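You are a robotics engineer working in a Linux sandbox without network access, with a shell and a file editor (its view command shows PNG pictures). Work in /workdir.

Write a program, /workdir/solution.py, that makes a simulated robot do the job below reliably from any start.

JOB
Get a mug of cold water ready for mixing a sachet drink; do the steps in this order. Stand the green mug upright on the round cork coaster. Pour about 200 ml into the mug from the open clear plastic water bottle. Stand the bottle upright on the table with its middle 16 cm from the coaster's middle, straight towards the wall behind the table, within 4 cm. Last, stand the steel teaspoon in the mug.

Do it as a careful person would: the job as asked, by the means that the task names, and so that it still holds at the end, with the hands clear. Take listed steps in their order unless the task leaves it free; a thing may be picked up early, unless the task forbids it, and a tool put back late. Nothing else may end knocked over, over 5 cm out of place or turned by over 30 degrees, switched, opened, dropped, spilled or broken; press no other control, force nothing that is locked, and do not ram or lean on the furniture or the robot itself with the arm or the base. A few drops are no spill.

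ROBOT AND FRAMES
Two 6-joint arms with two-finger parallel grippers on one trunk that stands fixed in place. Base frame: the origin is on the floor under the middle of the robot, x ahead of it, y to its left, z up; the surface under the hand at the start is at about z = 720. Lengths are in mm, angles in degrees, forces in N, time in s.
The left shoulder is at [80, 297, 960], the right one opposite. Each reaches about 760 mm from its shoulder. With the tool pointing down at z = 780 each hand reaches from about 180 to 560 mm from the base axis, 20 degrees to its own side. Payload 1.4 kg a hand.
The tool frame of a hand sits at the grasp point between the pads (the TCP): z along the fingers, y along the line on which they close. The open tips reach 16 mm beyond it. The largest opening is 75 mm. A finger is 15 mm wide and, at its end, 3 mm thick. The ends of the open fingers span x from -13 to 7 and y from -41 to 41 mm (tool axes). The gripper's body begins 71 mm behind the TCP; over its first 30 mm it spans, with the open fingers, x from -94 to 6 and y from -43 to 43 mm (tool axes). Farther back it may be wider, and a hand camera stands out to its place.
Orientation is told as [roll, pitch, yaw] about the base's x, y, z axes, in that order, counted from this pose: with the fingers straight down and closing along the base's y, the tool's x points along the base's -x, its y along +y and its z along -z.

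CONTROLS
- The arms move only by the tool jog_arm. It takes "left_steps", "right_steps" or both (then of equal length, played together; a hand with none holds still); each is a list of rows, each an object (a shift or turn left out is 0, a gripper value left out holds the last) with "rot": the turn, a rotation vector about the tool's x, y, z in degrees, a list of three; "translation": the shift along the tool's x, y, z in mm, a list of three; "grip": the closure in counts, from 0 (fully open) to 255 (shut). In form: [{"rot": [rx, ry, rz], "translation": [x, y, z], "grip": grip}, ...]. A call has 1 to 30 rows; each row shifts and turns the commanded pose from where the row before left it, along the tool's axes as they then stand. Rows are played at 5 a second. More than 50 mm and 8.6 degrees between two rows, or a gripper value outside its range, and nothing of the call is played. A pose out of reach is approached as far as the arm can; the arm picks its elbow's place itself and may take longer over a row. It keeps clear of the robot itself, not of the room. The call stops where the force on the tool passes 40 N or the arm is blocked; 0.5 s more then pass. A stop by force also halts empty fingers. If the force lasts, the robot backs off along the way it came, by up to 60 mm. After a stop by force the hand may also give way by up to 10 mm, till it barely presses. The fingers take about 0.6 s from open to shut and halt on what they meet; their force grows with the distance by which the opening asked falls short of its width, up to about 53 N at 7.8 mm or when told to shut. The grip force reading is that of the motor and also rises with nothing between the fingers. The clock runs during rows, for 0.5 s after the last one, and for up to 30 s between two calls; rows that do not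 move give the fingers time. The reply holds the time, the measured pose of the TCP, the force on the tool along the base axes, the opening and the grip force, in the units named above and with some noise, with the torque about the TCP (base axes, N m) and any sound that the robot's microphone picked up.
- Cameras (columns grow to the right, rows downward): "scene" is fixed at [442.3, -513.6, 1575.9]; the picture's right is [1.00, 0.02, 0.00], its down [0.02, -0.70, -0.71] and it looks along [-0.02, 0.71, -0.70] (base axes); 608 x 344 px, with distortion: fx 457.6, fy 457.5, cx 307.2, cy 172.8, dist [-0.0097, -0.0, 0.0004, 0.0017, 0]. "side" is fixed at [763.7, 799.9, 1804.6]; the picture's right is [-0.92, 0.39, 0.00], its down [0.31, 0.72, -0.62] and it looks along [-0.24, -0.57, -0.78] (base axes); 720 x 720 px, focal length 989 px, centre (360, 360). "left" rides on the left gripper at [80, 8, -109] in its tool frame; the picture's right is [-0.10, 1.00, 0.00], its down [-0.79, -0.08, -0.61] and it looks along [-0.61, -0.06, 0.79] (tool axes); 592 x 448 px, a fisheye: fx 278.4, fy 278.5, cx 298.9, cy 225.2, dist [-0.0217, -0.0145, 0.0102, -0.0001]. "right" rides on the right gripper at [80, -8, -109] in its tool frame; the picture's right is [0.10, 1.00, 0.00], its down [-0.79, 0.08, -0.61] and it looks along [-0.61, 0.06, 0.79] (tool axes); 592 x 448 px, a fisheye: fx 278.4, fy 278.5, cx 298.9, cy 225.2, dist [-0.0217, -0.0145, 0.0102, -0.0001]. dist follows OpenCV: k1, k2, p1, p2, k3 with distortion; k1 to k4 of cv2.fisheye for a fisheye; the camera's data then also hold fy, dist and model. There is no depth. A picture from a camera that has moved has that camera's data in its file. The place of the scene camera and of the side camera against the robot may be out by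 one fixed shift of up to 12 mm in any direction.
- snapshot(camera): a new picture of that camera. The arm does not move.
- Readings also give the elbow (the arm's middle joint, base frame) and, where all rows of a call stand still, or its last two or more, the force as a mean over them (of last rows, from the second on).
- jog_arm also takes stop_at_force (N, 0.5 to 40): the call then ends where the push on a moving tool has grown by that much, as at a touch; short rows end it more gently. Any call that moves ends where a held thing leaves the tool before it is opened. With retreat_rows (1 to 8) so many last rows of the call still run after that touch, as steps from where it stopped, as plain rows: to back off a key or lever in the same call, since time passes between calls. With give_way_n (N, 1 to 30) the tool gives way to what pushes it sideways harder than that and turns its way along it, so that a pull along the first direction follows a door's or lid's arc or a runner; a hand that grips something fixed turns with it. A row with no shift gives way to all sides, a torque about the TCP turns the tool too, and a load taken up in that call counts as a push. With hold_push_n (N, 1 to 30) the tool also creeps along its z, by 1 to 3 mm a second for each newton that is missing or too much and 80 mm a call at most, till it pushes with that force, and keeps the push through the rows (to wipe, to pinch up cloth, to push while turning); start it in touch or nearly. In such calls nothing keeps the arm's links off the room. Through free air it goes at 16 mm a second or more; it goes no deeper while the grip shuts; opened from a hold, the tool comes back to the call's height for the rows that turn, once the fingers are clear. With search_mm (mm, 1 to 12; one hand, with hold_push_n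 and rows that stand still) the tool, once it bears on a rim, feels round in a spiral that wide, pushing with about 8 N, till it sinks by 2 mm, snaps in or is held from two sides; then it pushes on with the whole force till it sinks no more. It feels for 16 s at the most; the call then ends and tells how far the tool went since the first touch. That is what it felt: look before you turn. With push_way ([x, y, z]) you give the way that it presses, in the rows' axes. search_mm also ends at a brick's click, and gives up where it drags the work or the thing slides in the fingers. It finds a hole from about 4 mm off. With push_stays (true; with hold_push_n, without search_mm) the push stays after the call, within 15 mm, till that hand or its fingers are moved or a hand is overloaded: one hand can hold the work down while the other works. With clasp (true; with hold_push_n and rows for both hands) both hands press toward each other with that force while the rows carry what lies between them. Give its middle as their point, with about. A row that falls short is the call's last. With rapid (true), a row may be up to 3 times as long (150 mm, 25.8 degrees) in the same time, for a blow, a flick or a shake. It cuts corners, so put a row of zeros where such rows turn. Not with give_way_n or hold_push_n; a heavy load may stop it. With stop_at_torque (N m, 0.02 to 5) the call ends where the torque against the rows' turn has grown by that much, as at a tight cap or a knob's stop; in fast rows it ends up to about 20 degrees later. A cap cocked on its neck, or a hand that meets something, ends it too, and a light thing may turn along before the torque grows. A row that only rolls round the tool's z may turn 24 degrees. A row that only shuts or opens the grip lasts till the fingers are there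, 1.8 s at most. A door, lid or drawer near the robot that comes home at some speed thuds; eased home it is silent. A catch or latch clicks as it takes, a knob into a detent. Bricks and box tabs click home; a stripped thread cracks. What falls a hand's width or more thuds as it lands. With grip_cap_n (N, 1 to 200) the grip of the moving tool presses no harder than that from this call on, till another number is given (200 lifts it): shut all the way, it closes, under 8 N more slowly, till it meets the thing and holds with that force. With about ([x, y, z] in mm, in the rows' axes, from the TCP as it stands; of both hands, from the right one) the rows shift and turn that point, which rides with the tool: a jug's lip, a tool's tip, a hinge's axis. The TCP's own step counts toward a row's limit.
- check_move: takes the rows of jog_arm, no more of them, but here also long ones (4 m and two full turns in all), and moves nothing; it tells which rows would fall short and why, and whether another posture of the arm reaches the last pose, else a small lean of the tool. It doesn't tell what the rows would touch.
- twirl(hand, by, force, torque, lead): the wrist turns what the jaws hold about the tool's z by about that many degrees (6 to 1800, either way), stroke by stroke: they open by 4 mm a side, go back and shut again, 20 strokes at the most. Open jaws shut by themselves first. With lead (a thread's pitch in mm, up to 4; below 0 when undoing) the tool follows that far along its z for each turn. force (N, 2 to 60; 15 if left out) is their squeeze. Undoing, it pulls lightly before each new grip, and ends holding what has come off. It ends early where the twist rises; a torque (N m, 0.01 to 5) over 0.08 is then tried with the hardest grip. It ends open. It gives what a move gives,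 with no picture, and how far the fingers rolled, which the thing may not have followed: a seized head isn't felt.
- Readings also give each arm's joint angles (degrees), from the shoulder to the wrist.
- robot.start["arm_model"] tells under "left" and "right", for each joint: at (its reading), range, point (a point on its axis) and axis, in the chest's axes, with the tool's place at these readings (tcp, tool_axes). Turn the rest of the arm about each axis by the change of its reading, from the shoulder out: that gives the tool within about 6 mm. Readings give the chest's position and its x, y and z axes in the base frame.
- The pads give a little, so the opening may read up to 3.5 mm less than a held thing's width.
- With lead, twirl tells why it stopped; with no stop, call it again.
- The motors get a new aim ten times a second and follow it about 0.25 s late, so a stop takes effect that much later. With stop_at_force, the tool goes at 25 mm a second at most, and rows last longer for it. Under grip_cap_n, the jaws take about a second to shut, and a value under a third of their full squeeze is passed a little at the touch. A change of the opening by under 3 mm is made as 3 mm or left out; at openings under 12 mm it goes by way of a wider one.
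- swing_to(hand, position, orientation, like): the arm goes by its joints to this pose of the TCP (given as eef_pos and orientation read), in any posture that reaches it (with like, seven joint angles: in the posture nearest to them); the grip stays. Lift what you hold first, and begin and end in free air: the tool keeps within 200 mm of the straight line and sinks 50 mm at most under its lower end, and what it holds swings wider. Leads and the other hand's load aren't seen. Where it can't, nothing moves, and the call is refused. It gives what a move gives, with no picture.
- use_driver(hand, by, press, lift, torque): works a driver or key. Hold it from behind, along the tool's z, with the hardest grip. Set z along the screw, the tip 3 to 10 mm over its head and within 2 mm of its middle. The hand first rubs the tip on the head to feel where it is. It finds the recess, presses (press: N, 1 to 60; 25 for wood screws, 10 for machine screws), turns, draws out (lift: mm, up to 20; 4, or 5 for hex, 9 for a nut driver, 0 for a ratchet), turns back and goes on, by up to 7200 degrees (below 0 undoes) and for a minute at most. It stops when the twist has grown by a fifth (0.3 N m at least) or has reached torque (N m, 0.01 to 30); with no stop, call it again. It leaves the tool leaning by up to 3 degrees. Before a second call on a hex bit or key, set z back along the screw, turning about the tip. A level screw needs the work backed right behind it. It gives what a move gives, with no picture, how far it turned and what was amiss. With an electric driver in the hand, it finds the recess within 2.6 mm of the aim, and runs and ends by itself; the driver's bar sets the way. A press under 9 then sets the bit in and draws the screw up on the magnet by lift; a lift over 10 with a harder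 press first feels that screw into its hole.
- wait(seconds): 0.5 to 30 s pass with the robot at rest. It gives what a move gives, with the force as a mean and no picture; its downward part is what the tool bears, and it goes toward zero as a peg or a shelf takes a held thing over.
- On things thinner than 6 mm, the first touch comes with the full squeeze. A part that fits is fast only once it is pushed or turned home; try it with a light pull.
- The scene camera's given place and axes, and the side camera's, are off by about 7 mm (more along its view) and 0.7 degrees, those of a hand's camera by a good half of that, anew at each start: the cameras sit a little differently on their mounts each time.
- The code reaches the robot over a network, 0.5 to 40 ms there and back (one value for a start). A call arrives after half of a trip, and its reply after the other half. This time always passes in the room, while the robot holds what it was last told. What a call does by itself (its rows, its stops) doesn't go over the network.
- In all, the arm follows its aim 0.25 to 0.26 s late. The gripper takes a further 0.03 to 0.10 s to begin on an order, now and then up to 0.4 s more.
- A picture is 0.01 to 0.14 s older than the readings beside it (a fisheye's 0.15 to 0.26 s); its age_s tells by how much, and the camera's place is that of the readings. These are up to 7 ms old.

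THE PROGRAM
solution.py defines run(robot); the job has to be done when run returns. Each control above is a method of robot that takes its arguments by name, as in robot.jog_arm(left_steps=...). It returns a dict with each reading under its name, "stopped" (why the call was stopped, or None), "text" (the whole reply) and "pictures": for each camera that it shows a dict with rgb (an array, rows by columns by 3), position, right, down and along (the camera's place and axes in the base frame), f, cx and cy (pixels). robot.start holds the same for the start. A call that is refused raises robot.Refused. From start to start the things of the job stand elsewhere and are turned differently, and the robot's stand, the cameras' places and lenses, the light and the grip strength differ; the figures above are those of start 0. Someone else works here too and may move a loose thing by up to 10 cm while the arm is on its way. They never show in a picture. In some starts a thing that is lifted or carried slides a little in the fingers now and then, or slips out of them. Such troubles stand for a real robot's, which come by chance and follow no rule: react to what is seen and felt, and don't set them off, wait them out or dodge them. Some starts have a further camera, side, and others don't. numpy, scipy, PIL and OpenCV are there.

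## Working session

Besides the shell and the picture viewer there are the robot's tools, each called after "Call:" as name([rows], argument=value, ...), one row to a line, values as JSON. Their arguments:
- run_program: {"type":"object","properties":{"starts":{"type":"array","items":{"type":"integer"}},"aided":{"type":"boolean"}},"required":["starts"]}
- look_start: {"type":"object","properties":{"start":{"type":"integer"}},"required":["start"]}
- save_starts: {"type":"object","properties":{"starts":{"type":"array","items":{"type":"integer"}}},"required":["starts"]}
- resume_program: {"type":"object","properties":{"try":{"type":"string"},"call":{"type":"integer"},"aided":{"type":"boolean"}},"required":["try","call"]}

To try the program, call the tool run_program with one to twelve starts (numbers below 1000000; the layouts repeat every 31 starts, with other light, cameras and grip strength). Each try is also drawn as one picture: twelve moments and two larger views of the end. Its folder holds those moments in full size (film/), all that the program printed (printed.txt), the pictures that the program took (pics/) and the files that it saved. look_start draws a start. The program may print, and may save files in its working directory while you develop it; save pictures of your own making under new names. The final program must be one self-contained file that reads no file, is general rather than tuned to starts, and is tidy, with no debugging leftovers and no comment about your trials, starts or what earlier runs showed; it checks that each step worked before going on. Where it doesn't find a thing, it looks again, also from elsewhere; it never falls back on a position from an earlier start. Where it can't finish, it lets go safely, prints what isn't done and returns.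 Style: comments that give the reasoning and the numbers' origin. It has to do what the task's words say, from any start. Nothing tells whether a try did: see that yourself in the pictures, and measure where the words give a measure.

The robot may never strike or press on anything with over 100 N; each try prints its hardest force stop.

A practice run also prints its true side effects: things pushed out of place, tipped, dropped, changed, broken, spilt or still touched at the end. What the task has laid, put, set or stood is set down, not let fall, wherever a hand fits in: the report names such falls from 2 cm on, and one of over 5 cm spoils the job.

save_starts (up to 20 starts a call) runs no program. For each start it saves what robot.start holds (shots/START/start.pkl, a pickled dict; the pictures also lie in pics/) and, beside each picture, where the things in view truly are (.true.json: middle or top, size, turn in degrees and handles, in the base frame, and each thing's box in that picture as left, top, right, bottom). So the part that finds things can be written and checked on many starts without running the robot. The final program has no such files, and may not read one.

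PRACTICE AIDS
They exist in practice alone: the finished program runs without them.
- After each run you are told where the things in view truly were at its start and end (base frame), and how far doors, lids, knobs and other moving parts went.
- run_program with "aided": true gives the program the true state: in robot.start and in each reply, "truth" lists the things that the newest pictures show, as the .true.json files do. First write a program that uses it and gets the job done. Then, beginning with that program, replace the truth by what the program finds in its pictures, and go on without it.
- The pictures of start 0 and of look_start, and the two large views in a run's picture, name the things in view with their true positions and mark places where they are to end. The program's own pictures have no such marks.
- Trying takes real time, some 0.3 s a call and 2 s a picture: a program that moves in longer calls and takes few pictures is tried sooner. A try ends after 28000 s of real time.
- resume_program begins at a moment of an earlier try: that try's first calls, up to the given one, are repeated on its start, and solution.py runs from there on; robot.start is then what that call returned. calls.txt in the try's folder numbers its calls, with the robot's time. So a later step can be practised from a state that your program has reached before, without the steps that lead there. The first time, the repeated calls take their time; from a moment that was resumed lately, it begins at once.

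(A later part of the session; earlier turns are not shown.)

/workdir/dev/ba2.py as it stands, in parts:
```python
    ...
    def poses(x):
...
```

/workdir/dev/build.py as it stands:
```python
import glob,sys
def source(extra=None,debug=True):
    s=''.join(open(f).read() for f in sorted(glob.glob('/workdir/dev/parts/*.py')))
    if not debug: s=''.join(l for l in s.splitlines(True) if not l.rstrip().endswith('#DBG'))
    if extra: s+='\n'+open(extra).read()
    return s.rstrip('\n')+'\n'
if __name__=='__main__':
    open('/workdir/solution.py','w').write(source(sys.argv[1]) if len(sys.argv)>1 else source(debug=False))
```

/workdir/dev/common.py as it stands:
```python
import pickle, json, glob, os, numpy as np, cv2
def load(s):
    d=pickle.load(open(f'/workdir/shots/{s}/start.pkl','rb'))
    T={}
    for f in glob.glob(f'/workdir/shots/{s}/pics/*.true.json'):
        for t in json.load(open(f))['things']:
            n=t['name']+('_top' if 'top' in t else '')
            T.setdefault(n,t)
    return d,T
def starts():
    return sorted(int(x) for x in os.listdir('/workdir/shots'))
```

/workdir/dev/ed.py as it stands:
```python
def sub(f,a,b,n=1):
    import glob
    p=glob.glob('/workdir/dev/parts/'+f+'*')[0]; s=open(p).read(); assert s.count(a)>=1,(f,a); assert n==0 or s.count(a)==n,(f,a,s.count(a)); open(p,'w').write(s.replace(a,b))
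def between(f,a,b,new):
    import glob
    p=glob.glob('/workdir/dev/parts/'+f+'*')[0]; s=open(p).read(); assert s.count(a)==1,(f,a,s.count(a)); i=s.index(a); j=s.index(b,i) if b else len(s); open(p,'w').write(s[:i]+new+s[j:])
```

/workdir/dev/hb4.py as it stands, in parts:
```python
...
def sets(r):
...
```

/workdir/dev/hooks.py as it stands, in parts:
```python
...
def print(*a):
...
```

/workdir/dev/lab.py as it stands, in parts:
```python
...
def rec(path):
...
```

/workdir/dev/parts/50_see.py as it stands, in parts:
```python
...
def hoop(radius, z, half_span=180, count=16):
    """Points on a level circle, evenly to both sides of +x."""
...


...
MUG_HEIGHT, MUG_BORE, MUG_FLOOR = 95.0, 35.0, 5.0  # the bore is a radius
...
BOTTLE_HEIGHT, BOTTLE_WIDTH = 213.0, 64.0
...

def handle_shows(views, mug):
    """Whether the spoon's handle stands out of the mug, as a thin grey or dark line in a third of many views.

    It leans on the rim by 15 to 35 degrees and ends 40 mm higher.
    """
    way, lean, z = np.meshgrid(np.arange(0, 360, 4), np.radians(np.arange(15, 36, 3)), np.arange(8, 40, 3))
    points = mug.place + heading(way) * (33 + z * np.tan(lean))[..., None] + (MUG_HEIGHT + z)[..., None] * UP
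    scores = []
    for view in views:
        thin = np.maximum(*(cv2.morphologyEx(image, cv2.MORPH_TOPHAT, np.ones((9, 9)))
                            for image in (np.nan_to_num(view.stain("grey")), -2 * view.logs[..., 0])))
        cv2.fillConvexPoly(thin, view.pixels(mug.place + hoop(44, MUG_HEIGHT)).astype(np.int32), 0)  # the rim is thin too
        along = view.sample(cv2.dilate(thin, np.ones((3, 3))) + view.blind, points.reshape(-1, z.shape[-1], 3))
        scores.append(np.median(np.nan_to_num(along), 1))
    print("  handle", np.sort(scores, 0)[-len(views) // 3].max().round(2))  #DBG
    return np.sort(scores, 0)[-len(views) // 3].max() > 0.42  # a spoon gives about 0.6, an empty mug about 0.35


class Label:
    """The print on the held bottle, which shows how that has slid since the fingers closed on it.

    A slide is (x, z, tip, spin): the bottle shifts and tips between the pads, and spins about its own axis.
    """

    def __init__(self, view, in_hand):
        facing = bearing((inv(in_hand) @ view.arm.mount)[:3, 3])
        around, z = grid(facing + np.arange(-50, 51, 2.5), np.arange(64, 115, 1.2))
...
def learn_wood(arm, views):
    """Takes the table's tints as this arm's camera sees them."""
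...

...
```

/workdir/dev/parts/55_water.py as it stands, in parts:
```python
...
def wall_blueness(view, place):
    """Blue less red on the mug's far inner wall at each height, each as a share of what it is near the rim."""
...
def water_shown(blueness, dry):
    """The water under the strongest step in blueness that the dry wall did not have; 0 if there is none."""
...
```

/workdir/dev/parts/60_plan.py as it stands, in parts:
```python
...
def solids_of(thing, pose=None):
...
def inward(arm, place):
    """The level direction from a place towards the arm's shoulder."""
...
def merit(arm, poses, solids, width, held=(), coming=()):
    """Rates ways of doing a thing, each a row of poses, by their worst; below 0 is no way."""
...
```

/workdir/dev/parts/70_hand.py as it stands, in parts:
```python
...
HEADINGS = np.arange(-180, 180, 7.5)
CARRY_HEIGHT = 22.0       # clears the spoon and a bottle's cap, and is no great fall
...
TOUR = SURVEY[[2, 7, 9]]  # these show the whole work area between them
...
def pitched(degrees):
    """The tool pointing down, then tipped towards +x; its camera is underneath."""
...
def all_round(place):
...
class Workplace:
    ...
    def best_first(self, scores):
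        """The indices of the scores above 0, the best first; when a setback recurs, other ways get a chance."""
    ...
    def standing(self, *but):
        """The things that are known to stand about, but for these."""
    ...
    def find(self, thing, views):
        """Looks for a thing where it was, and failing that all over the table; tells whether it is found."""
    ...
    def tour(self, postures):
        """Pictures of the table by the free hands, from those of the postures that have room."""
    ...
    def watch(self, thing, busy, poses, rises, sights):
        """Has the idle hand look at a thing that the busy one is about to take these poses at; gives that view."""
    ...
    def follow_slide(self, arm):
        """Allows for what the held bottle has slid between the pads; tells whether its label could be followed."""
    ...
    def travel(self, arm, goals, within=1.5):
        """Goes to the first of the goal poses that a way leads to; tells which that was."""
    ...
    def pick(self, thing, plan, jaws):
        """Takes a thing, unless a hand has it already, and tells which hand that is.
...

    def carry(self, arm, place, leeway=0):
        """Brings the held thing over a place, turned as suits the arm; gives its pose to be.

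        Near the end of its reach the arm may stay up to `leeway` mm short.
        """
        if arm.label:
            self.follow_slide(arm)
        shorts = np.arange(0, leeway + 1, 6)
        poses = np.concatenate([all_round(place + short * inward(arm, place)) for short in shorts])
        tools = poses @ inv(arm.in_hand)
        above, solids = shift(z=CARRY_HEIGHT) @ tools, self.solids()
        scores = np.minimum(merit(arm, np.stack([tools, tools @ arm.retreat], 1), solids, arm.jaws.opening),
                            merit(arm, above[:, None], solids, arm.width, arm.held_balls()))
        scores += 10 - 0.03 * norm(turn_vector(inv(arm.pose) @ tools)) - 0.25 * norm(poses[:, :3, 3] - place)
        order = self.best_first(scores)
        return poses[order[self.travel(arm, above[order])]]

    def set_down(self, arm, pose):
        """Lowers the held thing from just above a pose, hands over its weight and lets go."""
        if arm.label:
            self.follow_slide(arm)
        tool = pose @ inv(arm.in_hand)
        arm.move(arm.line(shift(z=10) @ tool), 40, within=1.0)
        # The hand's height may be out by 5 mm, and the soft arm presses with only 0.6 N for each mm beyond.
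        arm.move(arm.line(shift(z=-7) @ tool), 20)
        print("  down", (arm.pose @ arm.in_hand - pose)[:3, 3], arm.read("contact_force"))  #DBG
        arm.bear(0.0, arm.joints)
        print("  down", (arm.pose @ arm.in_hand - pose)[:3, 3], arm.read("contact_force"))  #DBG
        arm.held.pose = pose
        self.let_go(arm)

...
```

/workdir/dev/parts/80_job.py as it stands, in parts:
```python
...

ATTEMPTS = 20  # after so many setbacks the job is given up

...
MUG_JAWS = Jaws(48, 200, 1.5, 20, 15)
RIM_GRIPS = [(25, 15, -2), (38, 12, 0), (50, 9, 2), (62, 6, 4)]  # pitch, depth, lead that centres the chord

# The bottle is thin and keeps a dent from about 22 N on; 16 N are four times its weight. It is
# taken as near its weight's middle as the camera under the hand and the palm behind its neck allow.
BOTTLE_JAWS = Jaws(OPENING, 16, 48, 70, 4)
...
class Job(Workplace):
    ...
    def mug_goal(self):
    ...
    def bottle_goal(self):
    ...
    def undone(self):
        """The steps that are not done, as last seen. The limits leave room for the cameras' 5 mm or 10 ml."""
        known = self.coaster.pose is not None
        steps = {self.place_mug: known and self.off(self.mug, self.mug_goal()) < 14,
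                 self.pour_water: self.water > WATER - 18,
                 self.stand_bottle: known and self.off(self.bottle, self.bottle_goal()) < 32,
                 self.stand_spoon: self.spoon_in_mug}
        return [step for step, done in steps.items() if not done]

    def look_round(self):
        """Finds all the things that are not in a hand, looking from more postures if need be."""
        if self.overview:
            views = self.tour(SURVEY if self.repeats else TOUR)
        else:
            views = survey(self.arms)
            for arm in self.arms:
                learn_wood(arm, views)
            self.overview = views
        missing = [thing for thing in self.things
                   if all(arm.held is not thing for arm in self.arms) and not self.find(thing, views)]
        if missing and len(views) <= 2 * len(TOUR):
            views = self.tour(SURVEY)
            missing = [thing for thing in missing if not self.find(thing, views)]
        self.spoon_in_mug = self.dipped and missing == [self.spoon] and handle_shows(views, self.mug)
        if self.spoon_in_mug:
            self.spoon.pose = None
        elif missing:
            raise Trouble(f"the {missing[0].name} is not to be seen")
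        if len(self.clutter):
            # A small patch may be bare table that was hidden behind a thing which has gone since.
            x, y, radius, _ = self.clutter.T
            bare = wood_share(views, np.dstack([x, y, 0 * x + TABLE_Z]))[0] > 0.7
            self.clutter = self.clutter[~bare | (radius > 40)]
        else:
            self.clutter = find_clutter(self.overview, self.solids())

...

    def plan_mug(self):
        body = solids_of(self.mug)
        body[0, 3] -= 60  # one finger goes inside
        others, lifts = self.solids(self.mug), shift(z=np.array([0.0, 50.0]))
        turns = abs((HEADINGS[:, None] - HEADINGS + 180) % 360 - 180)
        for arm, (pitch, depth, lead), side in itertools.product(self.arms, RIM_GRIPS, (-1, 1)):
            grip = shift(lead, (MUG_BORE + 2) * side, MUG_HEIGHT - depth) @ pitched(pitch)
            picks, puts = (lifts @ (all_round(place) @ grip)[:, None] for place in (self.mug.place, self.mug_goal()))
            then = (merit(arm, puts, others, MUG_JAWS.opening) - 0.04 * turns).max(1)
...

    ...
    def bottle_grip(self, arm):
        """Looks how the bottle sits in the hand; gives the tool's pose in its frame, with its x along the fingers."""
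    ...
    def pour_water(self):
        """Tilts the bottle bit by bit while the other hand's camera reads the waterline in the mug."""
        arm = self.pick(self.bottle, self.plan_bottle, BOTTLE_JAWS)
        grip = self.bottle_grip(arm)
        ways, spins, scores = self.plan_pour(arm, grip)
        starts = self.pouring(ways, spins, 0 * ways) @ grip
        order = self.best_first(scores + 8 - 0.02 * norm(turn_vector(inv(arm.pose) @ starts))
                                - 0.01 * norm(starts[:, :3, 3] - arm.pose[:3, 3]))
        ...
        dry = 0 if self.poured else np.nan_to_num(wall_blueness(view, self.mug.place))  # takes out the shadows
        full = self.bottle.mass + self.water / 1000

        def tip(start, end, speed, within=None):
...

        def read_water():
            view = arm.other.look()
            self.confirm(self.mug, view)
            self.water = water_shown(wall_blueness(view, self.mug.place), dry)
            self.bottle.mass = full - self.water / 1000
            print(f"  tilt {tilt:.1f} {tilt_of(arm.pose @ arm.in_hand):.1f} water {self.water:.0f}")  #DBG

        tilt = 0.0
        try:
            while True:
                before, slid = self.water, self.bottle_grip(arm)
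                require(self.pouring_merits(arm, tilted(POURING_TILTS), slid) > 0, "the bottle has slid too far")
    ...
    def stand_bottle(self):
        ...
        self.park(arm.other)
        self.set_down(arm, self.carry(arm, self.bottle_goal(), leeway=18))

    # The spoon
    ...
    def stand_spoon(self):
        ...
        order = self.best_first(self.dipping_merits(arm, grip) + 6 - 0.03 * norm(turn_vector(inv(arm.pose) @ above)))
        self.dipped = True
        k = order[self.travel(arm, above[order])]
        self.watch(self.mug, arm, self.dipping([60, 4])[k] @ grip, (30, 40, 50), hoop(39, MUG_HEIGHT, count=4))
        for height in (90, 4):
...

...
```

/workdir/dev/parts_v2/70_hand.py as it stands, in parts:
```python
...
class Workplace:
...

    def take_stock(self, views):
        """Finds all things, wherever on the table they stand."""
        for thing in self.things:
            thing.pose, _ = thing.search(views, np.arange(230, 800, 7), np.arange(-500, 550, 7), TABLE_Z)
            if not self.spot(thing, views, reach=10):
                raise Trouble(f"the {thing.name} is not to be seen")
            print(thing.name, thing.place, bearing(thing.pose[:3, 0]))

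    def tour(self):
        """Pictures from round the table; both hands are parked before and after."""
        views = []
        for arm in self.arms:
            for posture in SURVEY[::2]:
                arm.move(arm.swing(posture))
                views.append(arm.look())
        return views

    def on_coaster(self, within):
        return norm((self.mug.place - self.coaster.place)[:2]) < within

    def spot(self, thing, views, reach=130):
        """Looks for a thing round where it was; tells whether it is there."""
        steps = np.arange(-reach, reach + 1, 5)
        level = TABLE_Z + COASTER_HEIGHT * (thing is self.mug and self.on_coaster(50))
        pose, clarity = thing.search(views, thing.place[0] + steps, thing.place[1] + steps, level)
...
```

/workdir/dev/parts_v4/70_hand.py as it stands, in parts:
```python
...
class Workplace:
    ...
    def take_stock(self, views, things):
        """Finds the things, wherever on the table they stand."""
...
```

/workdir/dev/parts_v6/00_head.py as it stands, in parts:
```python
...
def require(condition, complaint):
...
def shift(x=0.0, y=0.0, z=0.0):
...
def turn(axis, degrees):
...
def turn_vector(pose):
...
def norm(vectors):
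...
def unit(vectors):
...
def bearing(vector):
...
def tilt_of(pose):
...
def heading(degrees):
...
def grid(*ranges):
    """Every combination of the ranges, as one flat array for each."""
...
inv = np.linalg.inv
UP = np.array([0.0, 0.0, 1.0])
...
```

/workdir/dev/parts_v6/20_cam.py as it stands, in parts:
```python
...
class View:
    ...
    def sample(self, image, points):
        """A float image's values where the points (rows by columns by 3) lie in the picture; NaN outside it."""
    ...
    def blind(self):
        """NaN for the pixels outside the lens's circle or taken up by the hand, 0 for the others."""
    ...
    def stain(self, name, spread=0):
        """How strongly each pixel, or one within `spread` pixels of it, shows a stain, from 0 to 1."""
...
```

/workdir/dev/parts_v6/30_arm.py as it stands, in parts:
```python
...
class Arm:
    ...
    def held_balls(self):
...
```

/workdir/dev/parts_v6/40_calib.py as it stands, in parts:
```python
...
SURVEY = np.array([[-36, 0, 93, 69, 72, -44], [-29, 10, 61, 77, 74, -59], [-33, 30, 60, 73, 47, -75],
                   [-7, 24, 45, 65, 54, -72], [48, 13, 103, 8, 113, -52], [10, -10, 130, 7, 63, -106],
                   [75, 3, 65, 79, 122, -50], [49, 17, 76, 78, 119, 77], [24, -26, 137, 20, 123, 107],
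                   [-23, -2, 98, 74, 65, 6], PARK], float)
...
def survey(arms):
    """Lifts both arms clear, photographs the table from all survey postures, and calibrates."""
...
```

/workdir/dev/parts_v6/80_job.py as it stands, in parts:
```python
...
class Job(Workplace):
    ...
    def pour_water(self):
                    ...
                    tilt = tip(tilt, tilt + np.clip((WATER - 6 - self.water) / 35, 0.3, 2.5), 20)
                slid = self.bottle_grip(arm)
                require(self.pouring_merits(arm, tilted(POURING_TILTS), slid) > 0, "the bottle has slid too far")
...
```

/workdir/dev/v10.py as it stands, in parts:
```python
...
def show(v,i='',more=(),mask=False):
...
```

```bash
cd /workdir/dev; sed -n 1,75p /workdir/runs/027_start52/log.txt; python - <<'E'
from common import load
for k in (21,):
    d,T=load(k); print({n:(t.get('centre'),t.get('yaw',t.get('turn'))) for n,t in T.items()})
E
```

```text
[-1] == look_round 0 1
[21] calibrated on 3080 matches, 0.33 px left over
[21]   spot coaster l 22 [0. 0. 0.] 0 0.61
[21]   spot mug l 22 [0. 0. 0.] -76 0.64
[21]   spot bottle l 22 [0. 0. 0.] 0 0.6
[21]   spot spoon l 22 [0. 0. 0.] 0 0.86
[21] == place_mug 101 35
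[21] mug right 49 1 [26. 71. 52. -6. 93.  2.] [-0.1  0.9 -0.5]
[22]   spot mug r 1 [ 5.3  0.7 -0.5] -76 0.77
[23]   spot mug r 1 [-1.1  0.2 -0.5] -75 0.72
[23]   at grasp [-0.2  0.8  0.4] [ 9.1  4.  -1.3]
[23]   closed 7.3 59.9
[23]   in grip [ 2.6 -0.2  1.1]
[23] watch 105 [-89.7 334.6 206. ] 58
[24]   spot coaster l 1 [ 0. -3.  0.] 0 0.45
[24]   down [5.1 0.4 8.6] [-2.7 -1.9  6.5]
[24]   down [5.4 1.4 9.9] [-1.7 -2.6  2.6]
[24] == look_round 182 37
[30]   spot coaster l 6 [0.5 3.5 0. ] 0 0.38
[30]   spot mug l 6 [ 21.2 -13.9   0. ] -112 0.62
[30]   spot bottle l 6 [1.  1.5 0. ] 0 0.55
[30]   spot spoon l 6 [ 0.  -0.5  0. ] 0 0.8
[30] == pour_water 222 41
[30] setback: no way to take hold of the bottle
[30] == sort_out 222 43
[30] == look_round 222 43
[36]   spot coaster l 6 [-0.5  0.   0. ] 0 0.37
[36]   spot mug l 6 [0. 0. 0.] -113 0.64
[36]   spot bottle l 6 [ 0. -1.  0.] 0 0.53
[36]   spot spoon l 6 [0.  0.5 0. ] 0 0.81
[36] == pour_water 258 46
[36] setback: no way to take hold of the bottle
[36] == sort_out 258 48
[36] == look_round 258 48
[58]   spot coaster l 22 [0.5 0.  0. ] 0 0.39
[58]   spot mug l 22 [-0.5  0.2  0. ] -114 0.55
[58]   spot bottle l 22 [-0.5  0.   0. ] 0 0.49
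[58]   spot spoon l 22 [-0.5 -0.5  0. ] 0 0.84
[58] == pour_water 348 55
[58] setback: no way to take hold of the bottle
[58] == sort_out 348 57
[58] == look_round 348 57
[80]   spot coaster l 22 [ 0.  -0.5  0. ] 0 0.39
[80]   spot mug l 22 [0. 0. 0.] -114 0.57
[80]   spot bottle l 22 [-0.5  0.   0. ] 0 0.5
[80]   spot spoon l 22 [0.5 0.  0. ] 0 0.84
[80] == pour_water 442 66
[80] bottle right 15 2 [-12.  41. 110.  23.  23. -83.] [ 0.2  0.9 -0.4]
[81]   spot bottle r 1 [0. 6. 0.] 0 0.4
[82]   spot bottle r 1 [ 1. -2.  0.] 0 0.45
[83]   spot bottle r 1 [ 0. -1.  0.] 0 0.58
[83]   at grasp [-1.1  0.1 -0.2] [-5.6  2.3  2.4]
[83]   closed 59.1 11.8
[83]   in grip [1.2 0.9 0.1]
[85]   hold [-0.  -0.1  0.4 -0. ] 0.96 59.1
[85] pour 0.0 45.0 26
[85] watch 105 [-54.9 204.9 347.8] 96
[86]   spot mug l 1 [-0.7 -2.9  0. ] -115 0.51
[87]   hold [-0.  -0.   0.9  0.1] 0.91 59.1
[88]   spot mug l 1 [ 0.4 -0.3  0. ] -128 0.51
[88]    step 9.0 0.0
[88]   tilt 0.5 0.5 water 0
[89]   hold [-0.5  0.3  0.9  0.1] 0.86 59.1
[90]   spot mug l 1 [-0.1  1.1  0. ] -115 0.5
[90]    step 9.0 -0.0
[90]   tilt 45.1 45.1 water 0
[91]   hold [-0.3  0.2  1.3 -0. ] 0.88 59.1
[92]   spot mug l 1 [ 0.6 -1.7  0. ] -127 0.46
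[92]    step 9.0 0.0
[92]   tilt 70.3 70.2 water 0
[93]   hold [-0.4  0.2  1.3 -0. ] 0.88 59.1
[94]   spot mug l 1 [-0.1  1.1  0. ] -23 0.45
[94]    step 9.0 0.0
[94]   tilt 72.8 72.6 water 0
[95]   hold [-0.3  0.2  1.3  0. ] 0.89 59.1
{'mug': ([718.0, -55.0, 767.0], -76.0), 'coaster_top': (None, -90.0), 'water bottle': ([471.0, -244.0, 826.0], -170.0), 'pale worktable top_top': (None, -90.0), 'teaspoon': ([421.0, 0.0, 727.0], 0.0), 'coaster': ([471.0, -143.0, 723.0], -90.0), 'lid': ([550.0, -250.0, 726.0], -90.0)}
```

View /workdir/runs/027_start52/film.png

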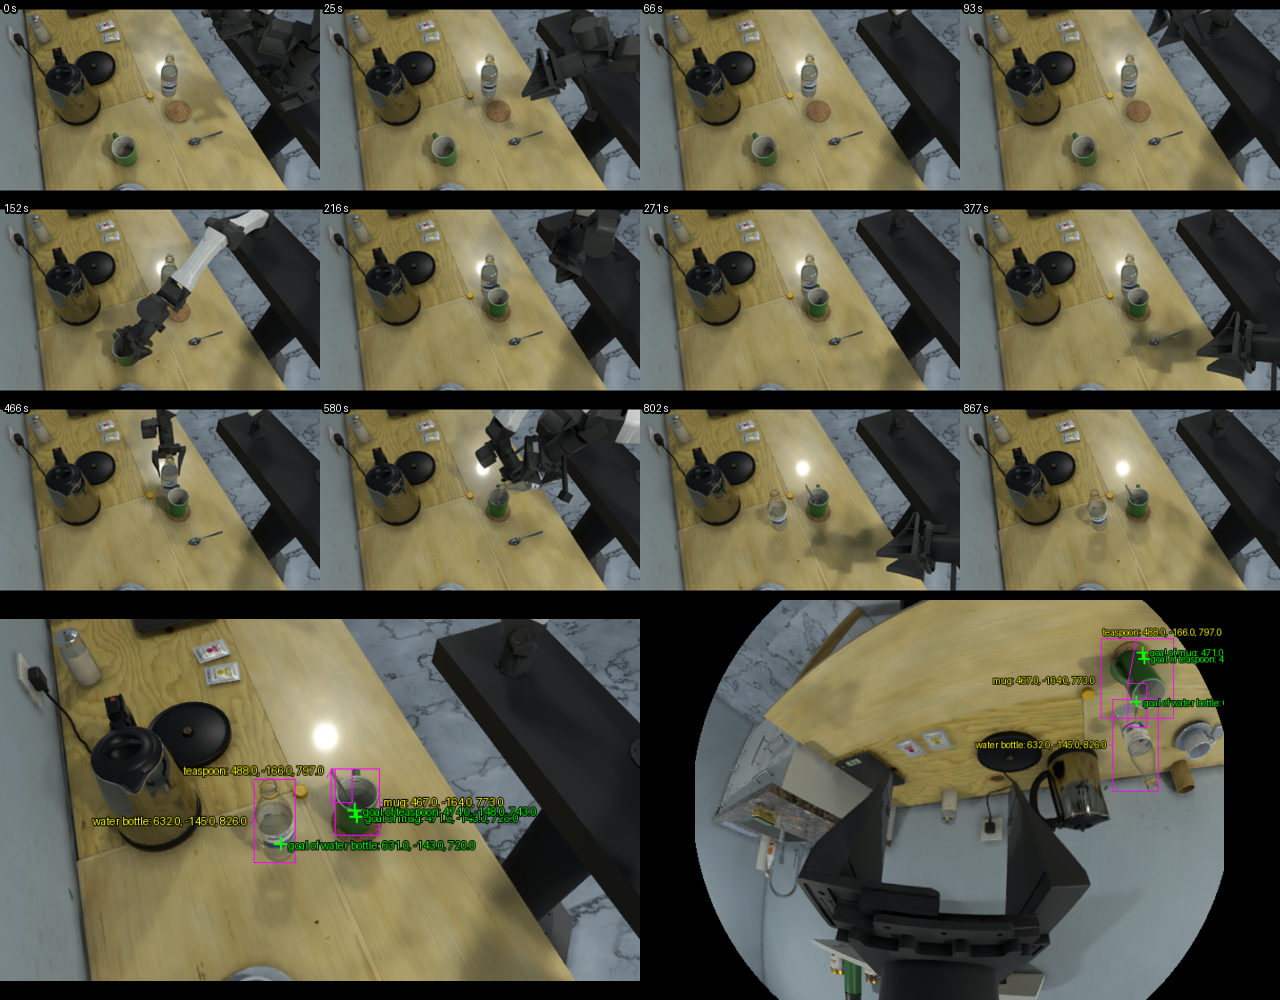

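```bash
cd /workdir/dev; cat > x5.py <<'E'
from lab import *
for r in sys.argv[1:]:
    D=pickle.load(open(f'/workdir/runs/{r}/rec.pkl','rb')); V=D['views']
    for i in range(1,len(V)):
        if V[i]['tag']=='look_round' and V[i-1]['tag']=='place_mug' and V[i-1]['other'][0]=='mug':
            aim=V[i]['things']['mug']; j=next((k for k in range(i,len(V)) if V[k]['tag']!='look_round'),None)
            got=V[j]['things']['mug']
            c=[c for c in D['calls'] if c['held']=='mug' and c['clock']<V[i]['clock']][-1]
            h=turn('z',bearing(c['pose'][:3,2])); side=np.sign(inv(c['in_hand'])[:3,3]@inv(c['in_hand'])[:3,1])
            print(r,'pitch',round(180-tilt_of(c['in_hand'])),'side',side,'drift',(h[:3,:3].T@(got-aim)[:3,3])[:2]*[1,side],'turn',round(side*turn_vector(inv(aim)@got)[2]),'elbow',c['read'][2].round(),'hand',(h[:3,:3].T@((c['pose']@c['in_hand']-aim)[:3,3])))
E
python x5.py $(ls /workdir/runs | grep "^02[4-7]") | sort -k3,3n
```

```text
024_start28 pitch 25 side -1.0 drift [-1.44 -1.39] turn 13 elbow 120.0 hand [-0.96 -0.33 -4.  ]
025_start39 pitch 25 side 1.0 drift [ 2.32 -3.01] turn 24 elbow 121.0 hand [ 3.43 -0.11 -2.73]
025_start40 pitch 25 side 1.0 drift [ 7.59 -0.8 ] turn 4 elbow 127.0 hand [ 4.06 -0.74  3.07]
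026_start46 pitch 25 side 1.0 drift [ 3.69 -1.69] turn 4 elbow 120.0 hand [ 1.12 -0.38 -0.26]
026_start50 pitch 25 side -1.0 drift [ 1.73 -2.25] turn 12 elbow 114.0 hand [ 2.52 -1.8   3.09]
027_start51 pitch 25 side -1.0 drift [ 4.05 -3.03] turn 6 elbow 103.0 hand [1.12 0.67 3.7 ]
027_start53 pitch 25 side 1.0 drift [ 6.74 -4.02] turn 6 elbow 114.0 hand [ 6.87  0.43 -0.05]
025_start37 pitch 38 side 1.0 drift [7.5  2.42] turn 4 elbow 125.0 hand [4.24 1.87 4.02]
025_start42 pitch 38 side 1.0 drift [7.05 1.68] turn 5 elbow 114.0 hand [3.65 0.41 0.4 ]
024_start16 pitch 50 side -1.0 drift [ 6.58 -1.69] turn 3 elbow 115.0 hand [3.36 3.06 0.24]
024_start24 pitch 50 side 1.0 drift [16.07  1.24] turn 21 elbow 118.0 hand [10.41 -0.46  7.61]
024_start5 pitch 50 side 1.0 drift [8.91 0.07] turn 0 elbow 122.0 hand [5.17 0.99 1.44]
026_start45 pitch 50 side -1.0 drift [19.2   2.89] turn 12 elbow 129.0 hand [15.18 -0.76  8.22]
027_start54 pitch 50 side 1.0 drift [22.84  4.88] turn 11 elbow 114.0 hand [9.77 0.01 8.39]
026_start49 pitch 62 side 1.0 drift [23.54 -1.26] turn 16 elbow 141.0 hand [11.63 -1.5   9.95]
027_start52 pitch 62 side 1.0 drift [24.79  1.29] turn 21 elbow 104.0 hand [3.55 4.31 9.86]
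```

```bash
cd /workdir/dev; cat > e5.py <<'E'
from ed import *
between('70','    def carry(self, arm, place, leeway=0):','    def set_down','''    def carry(self, arm, poses, costs):
        """Brings the held thing over that one of the poses that suits the arm best for its cost; gives that pose."""
        if arm.label:
            self.follow_slide(arm)
        tools = poses @ inv(arm.in_hand)
        above, solids = shift(z=CARRY_HEIGHT) @ tools, self.solids()
        scores = np.minimum(merit(arm, np.stack([tools, tools @ arm.retreat], 1), solids, arm.jaws.opening),
                            merit(arm, above[:, None], solids, arm.width, arm.held_balls()))
        order = self.best_first(scores + 20 - costs - 0.03 * norm(turn_vector(inv(arm.pose) @ tools)))
        return poses[order[self.travel(arm, above[order])]]

''')
between('80','    def plan_mug(self):','    # The bottle\n','''    def ear_cost(self, ways):
        """What it costs if the ear of the mug on the coaster, pointing these ways, leaves under 45 mm to the bottle."""
        gaps = norm((self.mug_goal() + 58 * heading(ways) - self.bottle.place)[..., :2]) - 19 - BOTTLE_WIDTH / 2
        return 0.3 * (45 - gaps).clip(0)

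    def plan_mug(self):
        body = solids_of(self.mug)
        body[0, 3] -= 60  # one finger goes inside
        others, lifts = self.solids(self.mug), shift(z=np.array([0.0, 50.0]))
        turns = (HEADINGS - HEADINGS[:, None] + 180) % 360 - 180
        costs = 0.04 * abs(turns) + self.ear_cost(bearing(self.mug.pose[:3, 0]) + turns)
        for arm, (pitch, depth, lead), side in itertools.product(self.arms, RIM_GRIPS, (-1, 1)):
            grip = shift(lead, (MUG_BORE + 2) * side, MUG_HEIGHT - depth) @ pitched(pitch)
            picks, puts = (lifts @ (all_round(place) @ grip)[:, None] for place in (self.mug.place, self.mug_goal()))
            then = (merit(arm, puts, others, MUG_JAWS.opening) - costs).max(1)
            scores = np.minimum(merit(arm, picks, np.vstack([others, body]), MUG_JAWS.opening), then) - 0.1 * pitch + 20
            scores -= 8 * (heading(HEADINGS) @ self.mug.pose[:3, 0] < -0.6)  # the ear would block the camera's view
            yield from ((score, arm, poses) for score, poses in zip(scores, picks))

    def place_mug(self):
        arm = self.pick(self.mug, self.plan_mug, MUG_JAWS)
        pose = self.carry(arm, all_round(self.mug_goal()), self.ear_cost(HEADINGS))
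        self.watch(self.coaster, arm, pose @ inv(arm.in_hand) @ [arm.retreat, np.eye(4)], (30, 40, 50), hoop(50, 6, count=4))
        # The more the hand is pitched, the more the mug's foot swings away from it, where it then stays.
        swing = np.interp(180 - tilt_of(arm.in_hand), [25, 38, 50, 62], [3, 7, 14, 23]) * heading(bearing(arm.pose[:3, 2]))
        self.set_down(arm, shift(*(self.mug_goal() - swing - pose[:3, 3])) @ pose)

''')
sub('80','''        self.set_down(arm, self.carry(arm, self.bottle_goal(), leeway=18))
''','''        # Near the end of its reach, the arm may use up to 18 of the 40 mm that the job allows.
        shorts, ways = grid([0, 6, 12, 18], HEADINGS)
        places = self.bottle_goal() + np.outer(shorts, inward(arm, self.bottle_goal()))
        self.set_down(arm, self.carry(arm, shift(*places.T) @ turn("z", ways), 0.25 * shorts))
''')
sub('80','''reads the waterline in the mug."""
''','''reads the waterline in the mug."""
        if self.bottle in self.standing() and not self.poured and self.ear_cost(bearing(self.mug.pose[:3, 0])) > 9:
            self.place_mug()  # once more, turned so that the fingers have room beside the bottle
            self.look_round()
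            require(self.place_mug not in self.undone(), "the mug has not come back on the coaster's middle")
''')
sub('80','self.mug_goal()) < 14','self.mug_goal()) < 12')
between('80','    def look_round(self):','        if len(self.clutter):','''    def take_stock(self, views):
        """Finds all the things that are not in a hand; gives the names of those that the views do not show."""
        missing = [thing for thing in self.things
                   if all(arm.held is not thing for arm in self.arms) and not self.find(thing, views)]
        self.spoon_in_mug = self.dipped and missing == [self.spoon] and handle_shows(views, self.mug)
        if self.spoon_in_mug:
            self.spoon.pose, missing = None, []
        return [thing.name for thing in missing]

    def look_round(self):
        """Brings all that is known of the table up to date, looking from more postures if a thing is missed."""
        if self.overview:
            views = self.tour(SURVEY if self.repeats else TOUR)
        else:
            views = survey(self.arms)
            for arm in self.arms:
                learn_wood(arm, views)
            self.overview = views
        missing = self.take_stock(views)
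        if missing and len(views) <= 2 * len(TOUR):
            views = self.tour(SURVEY)
            missing = self.take_stock(views)
        require(not missing, f"not to be seen: the {' and the '.join(missing)}")
''')
sub('80','''        self.dipped = True
        k = order[self.travel(arm, above[order])]
''','''        k, self.dipped = order[self.travel(arm, above[order])], True
''')
sub('80','ATTEMPTS = 20','ATTEMPTS = 16')
between('50','def handle_shows(views, mug):','class Label:','''def handle_shows(views, mug):
    """Whether three views show the spoon's handle as the same thin line, leaning on the mug's rim by 12 to 36 degrees.

    Steel mirrors what is round it, so any colour counts that differs from both its sides.
    """
    way, lean = grid(np.arange(0, 360, 2), np.arange(12, 37, 3))
    rim, heights = mug.place + MUG_HEIGHT * UP, np.r_[-27:-3:3, 6:36:3]
    lines = (heading(way) * np.tan(np.radians(lean))[:, None] + UP)[:, None]
    points = (rim + 33 * heading(way))[:, None] + lines * heights[:, None]
    scores = []
    for view in views:
        rays = points - view.eye
        across = np.cross(unit(lines), unit(rays))
        middle, left, right = (view.sample(view.logs + view.blind[..., None], points + gap * unit(across)) for gap in (0, -6, 6))
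        contrast = np.nan_to_num(np.sqrt(((middle - left) * (middle - right)).clip(0).mean(-1)))
        # The rim and the ear are thin lines too, and a line seen end on tells nothing.
        entry = norm(view.eye - rim + rays * (rim - view.eye)[2] / rays[..., 2:])
        telling = (((entry < 31) | (entry > 44) & (heights > 0)) & (norm(across) > 0.5)
                   & (view.sample(view.stain("green"), points) < 0.5))
        scores.append(ndimage.maximum_filter(np.percentile(contrast * telling, 35, 1).reshape(180, -1), (5, 3)))
    print("  handle", np.sort(scores, 0)[-3:][0].max().round(3))  #DBG
    return np.sort(scores, 0)[-3:][0].max() > 0.04  # twice what an empty mug gives


''')
E
python e5.py; cat > hb9.py <<'E'
from hb4 import *
class M: pass
for r in sys.argv[1:]:
    for pos,m,V in sets(r):
        M.place=m; print(r,pos,end=''); handle_shows(V,M); print('     tour',end=''); handle_shows([V[i] for i in (2,7,9,13,18,20)],M)
E
python hb9.py 026_start45 027_start52 027_start53 027_start54; export OMP_NUM_THREADS=1; (python mock.py "range(0,31,2)" None > m1.txt 2>&1 &  python mock.py "range(1,31,2)" None > m2.txt 2>&1; wait); cat m1.txt m2.txt
```

```text
026_start45 False  handle 0.011
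     tour  handle 0.007
026_start45 False  handle 0.01
     tour  handle 0.004
026_start45 False  handle 0.008
     tour  handle 0.005
026_start45 True  handle 0.113
     tour  handle 0.036
027_start52 False  handle 0.022
     tour  handle 0.007
027_start52 False  handle 0.02
     tour  handle 0.01
027_start52 True  handle 0.23
     tour  handle 0.119
027_start53 False  handle 0.015
     tour  handle 0.008
027_start53 True  handle 0.062
     tour  handle 0.004
027_start54 False  handle 0.02
     tour  handle 0.009
027_start54 True  handle 0.237
     tour  handle 0.181
0 ok  (3, 203, 12, 9) t 373 pics 83 cpu 9  {} []
2 ok  (5, 198, 6, 9) t 370 pics 83 cpu 9  {'mug:bottle': 7} []
4 ok  (3, 200, 6, 9) t 371 pics 81 cpu 11  {} []
6 ok  (3, 201, 0, 9) t 371 pics 81 cpu 9  {} []
8 ok  (1, 199, 0, 9) t 365 pics 81 cpu 8  {} []
10 ok  (5, 200, 0, 9) t 363 pics 81 cpu 9  {'arms': 12} []
12 ok  (5, 198, 0, 9) t 422 pics 91 cpu 12  {} []
14 ok  (5, 198, 0, 9) t 417 pics 89 cpu 13  {} []
16 ok  (5, 202, 12, 9) t 422 pics 91 cpu 13  {} []
18 ok  (5, 200, 0, 9) t 370 pics 83 cpu 14  {} []
20 ok  (1, 198, 0, 9) t 365 pics 82 cpu 12  {} []
22 ok  (1, 199, 0, 9) t 363 pics 81 cpu 13  {} []
24 ok  (5, 199, 0, 9) t 425 pics 91 cpu 18  {} []
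26 ok  (3, 201, 0, 9) t 366 pics 83 cpu 13  {} []
28 ok  (1, 199, 0, 9) t 420 pics 89 cpu 14  {} []
30 ok  (3, 197, 0, 9) t 374 pics 81 cpu 12  {} []
1 ok  (1, 201, 0, 9) t 366 pics 83 cpu 9  {} []
3 ok  (5, 202, 0, 9) t 372 pics 85 cpu 9  {} []
5 ok  (3, 198, 0, 9) t 421 pics 89 cpu 11  {} []
7 ok  (1, 203, 0, 9) t 443 pics 89 cpu 11  {} []
9 ok  (1, 199, 0, 9) t 374 pics 80 cpu 7  {} []
11 ok  (3, 202, 0, 9) t 372 pics 85 cpu 9  {} []
13 ok  (5, 199, 12, 9) t 416 pics 87 cpu 10  {} []
15 ok  (3, 196, 0, 9) t 438 pics 87 cpu 15  {} []
17 ok  (3, 198, 0, 9) t 367 pics 81 cpu 12  {'bottle:mug': 7} []
19 ok  (3, 200, 0, 9) t 363 pics 83 cpu 13  {} []
21 ok  (5, 198, 12, 9) t 362 pics 79 cpu 12  {} []
23 ok  (5, 197, 6, 9) t 363 pics 81 cpu 14  {'arms': 9} []
25 ok  (1, 196, 0, 9) t 372 pics 82 cpu 11  {} []
27 ok  (1, 197, 0, 9) t 365 pics 80 cpu 10  {'spoon:bottle': 7} []
29 ok  (5, 201, 0, 9) t 377 pics 85 cpu 14  {'arms': 16} []
```

```bash
cd /workdir/dev; python - <<'E'
from ed import *
sub('80','''        full = self.bottle.mass + self.water / 1000
''','')
sub('80','''            self.water = water_shown(wall_blueness(view, self.mug.place), dry)
            self.bottle.mass = full - self.water / 1000
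''','''            before, self.water = self.water, water_shown(wall_blueness(view, self.mug.place), dry)
            self.bottle.mass -= (self.water - before) / 1000
            self.mug.mass += (self.water - before) / 1000
''')
sub('80','''water {self.water:.0f}")  #DBG
''','''water {self.water:.0f}")  #DBG
            require(self.water or before < 40, "the waterline is lost from sight")
''')
sub('80','''                read_water()
                require(self.water or before < 40, "the waterline is lost from sight")
''','''                read_water()
''')
sub('80','before, slid = self.water, self.bottle_grip(arm)','slid = self.bottle_grip(arm)')
E
sed -n '/def pour_water/,/def stand_bottle/p' parts/80_job.py; python mock.py "[3]" None; ./mk.sh
```

```text
    def pour_water(self):
        """Tilts the bottle bit by bit while the other hand's camera reads the waterline in the mug."""
        if self.bottle in self.standing() and not self.poured and self.ear_cost(bearing(self.mug.pose[:3, 0])) > 9:
            self.place_mug()  # once more, turned so that the fingers have room beside the bottle
            self.look_round()
            require(self.place_mug not in self.undone(), "the mug has not come back on the coaster's middle")
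        arm = self.pick(self.bottle, self.plan_bottle, BOTTLE_JAWS)
        grip = self.bottle_grip(arm)
        ways, spins, scores = self.plan_pour(arm, grip)
        starts = self.pouring(ways, spins, 0 * ways) @ grip
        order = self.best_first(scores + 8 - 0.02 * norm(turn_vector(inv(arm.pose) @ starts))
                                - 0.01 * norm(starts[:, :3, 3] - arm.pose[:3, 3]))
        k = order[self.travel(arm, starts[order])]
        print("pour", ways[k], spins[k], round(scores[k]))  #DBG
        tilted = functools.partial(self.pouring, ways[k], spins[k])
        view = self.watch(self.mug, arm, tilted(POURING_TILTS) @ grip, *WATER_WATCH)
        dry = 0 if self.poured else np.nan_to_num(wall_blueness(view, self.mug.place))  # takes out the shadows

        def tip(start, end, speed, within=None):
            tilts = np.linspace(start, end, 2 + int(abs(end - start) / 2))[1:]
            arm.move(arm.inverse(tilted(tilts) @ grip), speed, within)
            return end

        def read_water():
            view = arm.other.look()
            self.confirm(self.mug, view)
            before, self.water = self.water, water_shown(wall_blueness(view, self.mug.place), dry)
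            self.bottle.mass -= (self.water - before) / 1000
            self.mug.mass += (self.water - before) / 1000
            print(f"  tilt {tilt:.1f} {tilt_of(arm.pose @ arm.in_hand):.1f} water {self.water:.0f}")  #DBG
            require(self.water or before < 40, "the waterline is lost from sight")

        tilt = 0.0
        try:
            while True:
                slid = self.bottle_grip(arm)
                require(self.pouring_merits(arm, tilted(POURING_TILTS), slid) > 0, "the bottle has slid too far")
                tilt, grip = tilt + tilt_of(arm.pose @ inv(slid)) - tilt_of(arm.pose @ inv(grip)), slid
                arm.wait(3.0)  # the flow dies down
                read_water()
                if self.water > WATER - 4:
                    break
                # Even a brimful bottle gives less than 100 ml by 70 degrees, and a half-full one 60 ml
                # by 91. At 100 it is empty. Each degree gives 20 to 27 ml, but a step may go half
                # a degree too far and its last 6 ml come late, so it aims at two thirds of the rest.
                require(tilt < (100 if self.water else 91), "the water does not come, or is not to be seen")
                self.poured = self.poured or tilt > 30
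                if tilt < 65:
                    tilt = tip(tilt, 45 if tilt < 30 else 70, 100, within=1.5)
                else:
                    tilt = tip(tilt, tilt + np.clip((WATER - 6 - self.water) / 35, 0.3, 2.5), 20)
        finally:
            if arm.holds():
                tilt = tip(tilt, 0, 80)
        read_water()
        print(f"{self.water:.0f} ml are in the mug")

    def stand_bottle(self):
3 ok  (5, 202, 0, 9) t 372 pics 85 cpu 14  {} []
```

Call:
run_program(starts=[56,57,58,60], aided=true)

```text
start 56: the program ran to its end; ended at 538 s after 347 calls; force stops 0; side effects: none; picture: runs/028_start56/film.png
truly, at the start (base frame, mm): mug middle [596.0, 289.0, 767.0], turned -70.0 degrees; coaster top [421.0, 275.0, 726.0], turned -90.0 degrees; water bottle middle [443.0, 50.0, 826.0], turned -176.0 degrees; pale worktable top top [628.0, -240.0, 720.0], turned -90.0 degrees; teaspoon middle [394.0, 430.0, 727.0], turned -132.0 degrees; lid middle [550.0, -150.0, 726.0], turned -90.0 degrees; drink sachet middle [604.0, -549.0, 725.0], turned 82.0 degrees; coaster middle [421.0, 275.0, 723.0], turned -90.0 degrees; kettle base middle [730.0, -380.0, 732.0], turned -90.0 degrees; tear strip middle [645.0, -555.0, 725.0], turned 82.0 degrees; drink sachet middle [609.0, -641.0, 725.0], turned 96.0 degrees; kettle switch middle [830.0, -304.0, 937.0], turned to 0.0 degrees (shut 0.0, open 14.0); kettle lid middle [830.0, -198.0, 926.0], turned to -0.0 degrees (shut 0.0, open 78.0); tear strip middle [650.0, -636.0, 725.0], turned 96.0 degrees; electric kettle middle [830.0, -233.0, 829.0], turned -90.0 degrees
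truly, at the end (base frame, mm): mug middle [429.0, 257.0, 773.0], turned -57.0 degrees; coaster top [421.0, 275.0, 726.0], turned -90.0 degrees; water bottle middle [577.0, 279.0, 826.0], turned 168.0 degrees; pale worktable top top [628.0, -240.0, 720.0], turned -90.0 degrees; teaspoon middle [432.0, 286.0, 795.0], turned -146.0 degrees; coaster middle [421.0, 275.0, 723.0], turned -90.0 degrees
truly, parts that move: kettle switch turns from 0 (shut) to 14 (open) degrees: 0 at the start, 0 to 0 on the way, 0 at the end; kettle lid turns from 0 (shut) to 78 (open) degrees: -0 at the start, -0 to -0 on the way, -0 at the end
calibrated on 2913 matches, 0.32 px left over
196 ml are in the mug
done: the mug is 3 mm off the coaster's middle, the bottle 7 mm off its place

start 57: the program ran to its end; ended at 549 s after 389 calls; force stops 0; side effects: none; picture: runs/028_start57/film.png
truly, at the start (base frame, mm): mug middle [600.0, 246.0, 767.0], turned 128.0 degrees; coaster top [446.0, 130.0, 726.0], turned -90.0 degrees; water bottle middle [470.0, -72.0, 826.0], turned -12.0 degrees; pale worktable top top [628.0, -290.0, 720.0], turned -90.0 degrees; teaspoon middle [448.0, 297.0, 727.0], turned 131.0 degrees; lid middle [550.0, -200.0, 726.0], turned -90.0 degrees; coaster middle [446.0, 130.0, 723.0], turned -90.0 degrees; kettle base middle [730.0, -430.0, 732.0], turned -90.0 degrees; drink sachet middle [604.0, -599.0, 725.0], turned 82.0 degrees; tear strip middle [645.0, -605.0, 725.0], turned 82.0 degrees; kettle lid middle [830.0, -248.0, 926.0], turned to -0.0 degrees (shut 0.0, open 78.0); kettle switch middle [830.0, -354.0, 937.0], turned to 0.0 degrees (shut 0.0, open 14.0); electric kettle middle [830.0, -283.0, 829.0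], turned -90.0 degrees
truly, at the end (base frame, mm): mug middle [441.0, 145.0, 773.0], turned 89.0 degrees; coaster top [447.0, 130.0, 726.0], turned -90.0 degrees; water bottle middle [602.0, 124.0, 826.0], turned -20.0 degrees; pale worktable top top [628.0, -290.0, 720.0], turned -90.0 degrees; teaspoon middle [457.0, 118.0, 795.0], turned 133.0 degrees
truly, parts that move: kettle lid turns from 0 (shut) to 78 (open) degrees: -0 at the start, -0 to -0 on the way, -0 at the end; kettle switch turns from 0 (shut) to 14 (open) degrees: 0 at the start, 0 to 0 on the way, 0 at the end
calibrated on 2045 matches, 0.36 px left over
192 ml are in the mug
done: the mug is 3 mm off the coaster's middle, the bottle 9 mm off its place

start 58: the program ran to its end; ended at 627 s after 437 calls; force stops 0; side effects: none; picture: runs/028_start58/film.png
truly, at the start (base frame, mm): mug middle [421.0, 0.0, 767.0], turned -86.0 degrees; coaster top [297.0, 132.0, 726.0], turned -90.0 degrees; water bottle middle [322.0, -65.0, 826.0], turned 88.0 degrees; pale worktable top top [628.0, -290.0, 720.0], turned -90.0 degrees; teaspoon middle [328.0, 286.0, 727.0], turned 132.0 degrees; lid middle [550.0, -200.0, 726.0], turned -90.0 degrees; coaster middle [297.0, 132.0, 723.0], turned -90.0 degrees; kettle base middle [730.0, -430.0, 732.0], turned -90.0 degrees; drink sachet middle [604.0, -599.0, 725.0], turned 82.0 degrees; tear strip middle [645.0, -605.0, 725.0], turned 82.0 degrees; kettle lid middle [830.0, -248.0, 926.0], turned to -0.0 degrees (shut 0.0, open 78.0); kettle switch middle [830.0, -354.0, 937.0], turned to 0.0 degrees (shut 0.0, open 14.0); electric kettle middle [830.0, -283.0, 829.0], turned -90.0 degrees
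truly, at the end (base frame, mm): mug middle [303.0, 116.0, 773.0], turned -75.0 degrees; coaster top [297.0, 132.0, 726.0], turned -90.0 degrees; water bottle middle [455.0, 131.0, 826.0], turned 79.0 degrees; pale worktable top top [628.0, -290.0, 720.0], turned -90.0 degrees; teaspoon middle [301.0, 118.0, 793.0], turned 93.0 degrees
truly, parts that move: kettle lid turns from 0 (shut) to 78 (open) degrees: -0 at the start, -0 to -0 on the way, -0 at the end; kettle switch turns from 0 (shut) to 14 (open) degrees: 0 at the start, 0 to 0 on the way, 0 at the end
calibrated on 2592 matches, 0.31 px left over
200 ml are in the mug
done: the mug is 1 mm off the coaster's middle, the bottle 5 mm off its place

start 60: the program ran to its end; ended at 841 s after 585 calls; force stops 0; side effects: none; picture: runs/028_start60/film.png
truly, at the start (base frame, mm): mug middle [712.0, -49.0, 767.0], turned 65.0 degrees; coaster top [462.0, -10.0, 726.0], turned -90.0 degrees; water bottle middle [488.0, -122.0, 826.0], turned -47.0 degrees; pale worktable top top [577.0, -340.0, 720.0], turned -90.0 degrees; teaspoon middle [512.0, 180.0, 727.0], turned -89.0 degrees; lid middle [500.0, -250.0, 726.0], turned -90.0 degrees; coaster middle [462.0, -10.0, 723.0], turned -90.0 degrees
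truly, at the end (base frame, mm): mug middle [478.0, -2.0, 773.0], turned 2.0 degrees; coaster top [462.0, -10.0, 726.0], turned -90.0 degrees; water bottle middle [622.0, -9.0, 826.0], turned -37.0 degrees; pale worktable top top [577.0, -340.0, 720.0], turned -90.0 degrees; teaspoon middle [476.0, 5.0, 796.0], turned -125.0 degrees; lid middle [500.0, -250.0, 726.0], turned -90.0 degrees
truly, parts that move: kettle lid turns from 0 (shut) to 78 (open) degrees: -0 at the start, -0 to -0 on the way, -0 at the end; kettle switch turns from 0 (shut) to 14 (open) degrees: 0 at the start, 0 to 0 on the way, 0 at the end
calibrated on 3262 matches, 0.34 px left over
setback: the bottle has slid too far
setback: the bottle has slid too far
194 ml are in the mug
setback: the spoon is not where it was
done: the mug is 6 mm off the coaster's middle, the bottle 3 mm off its place
```

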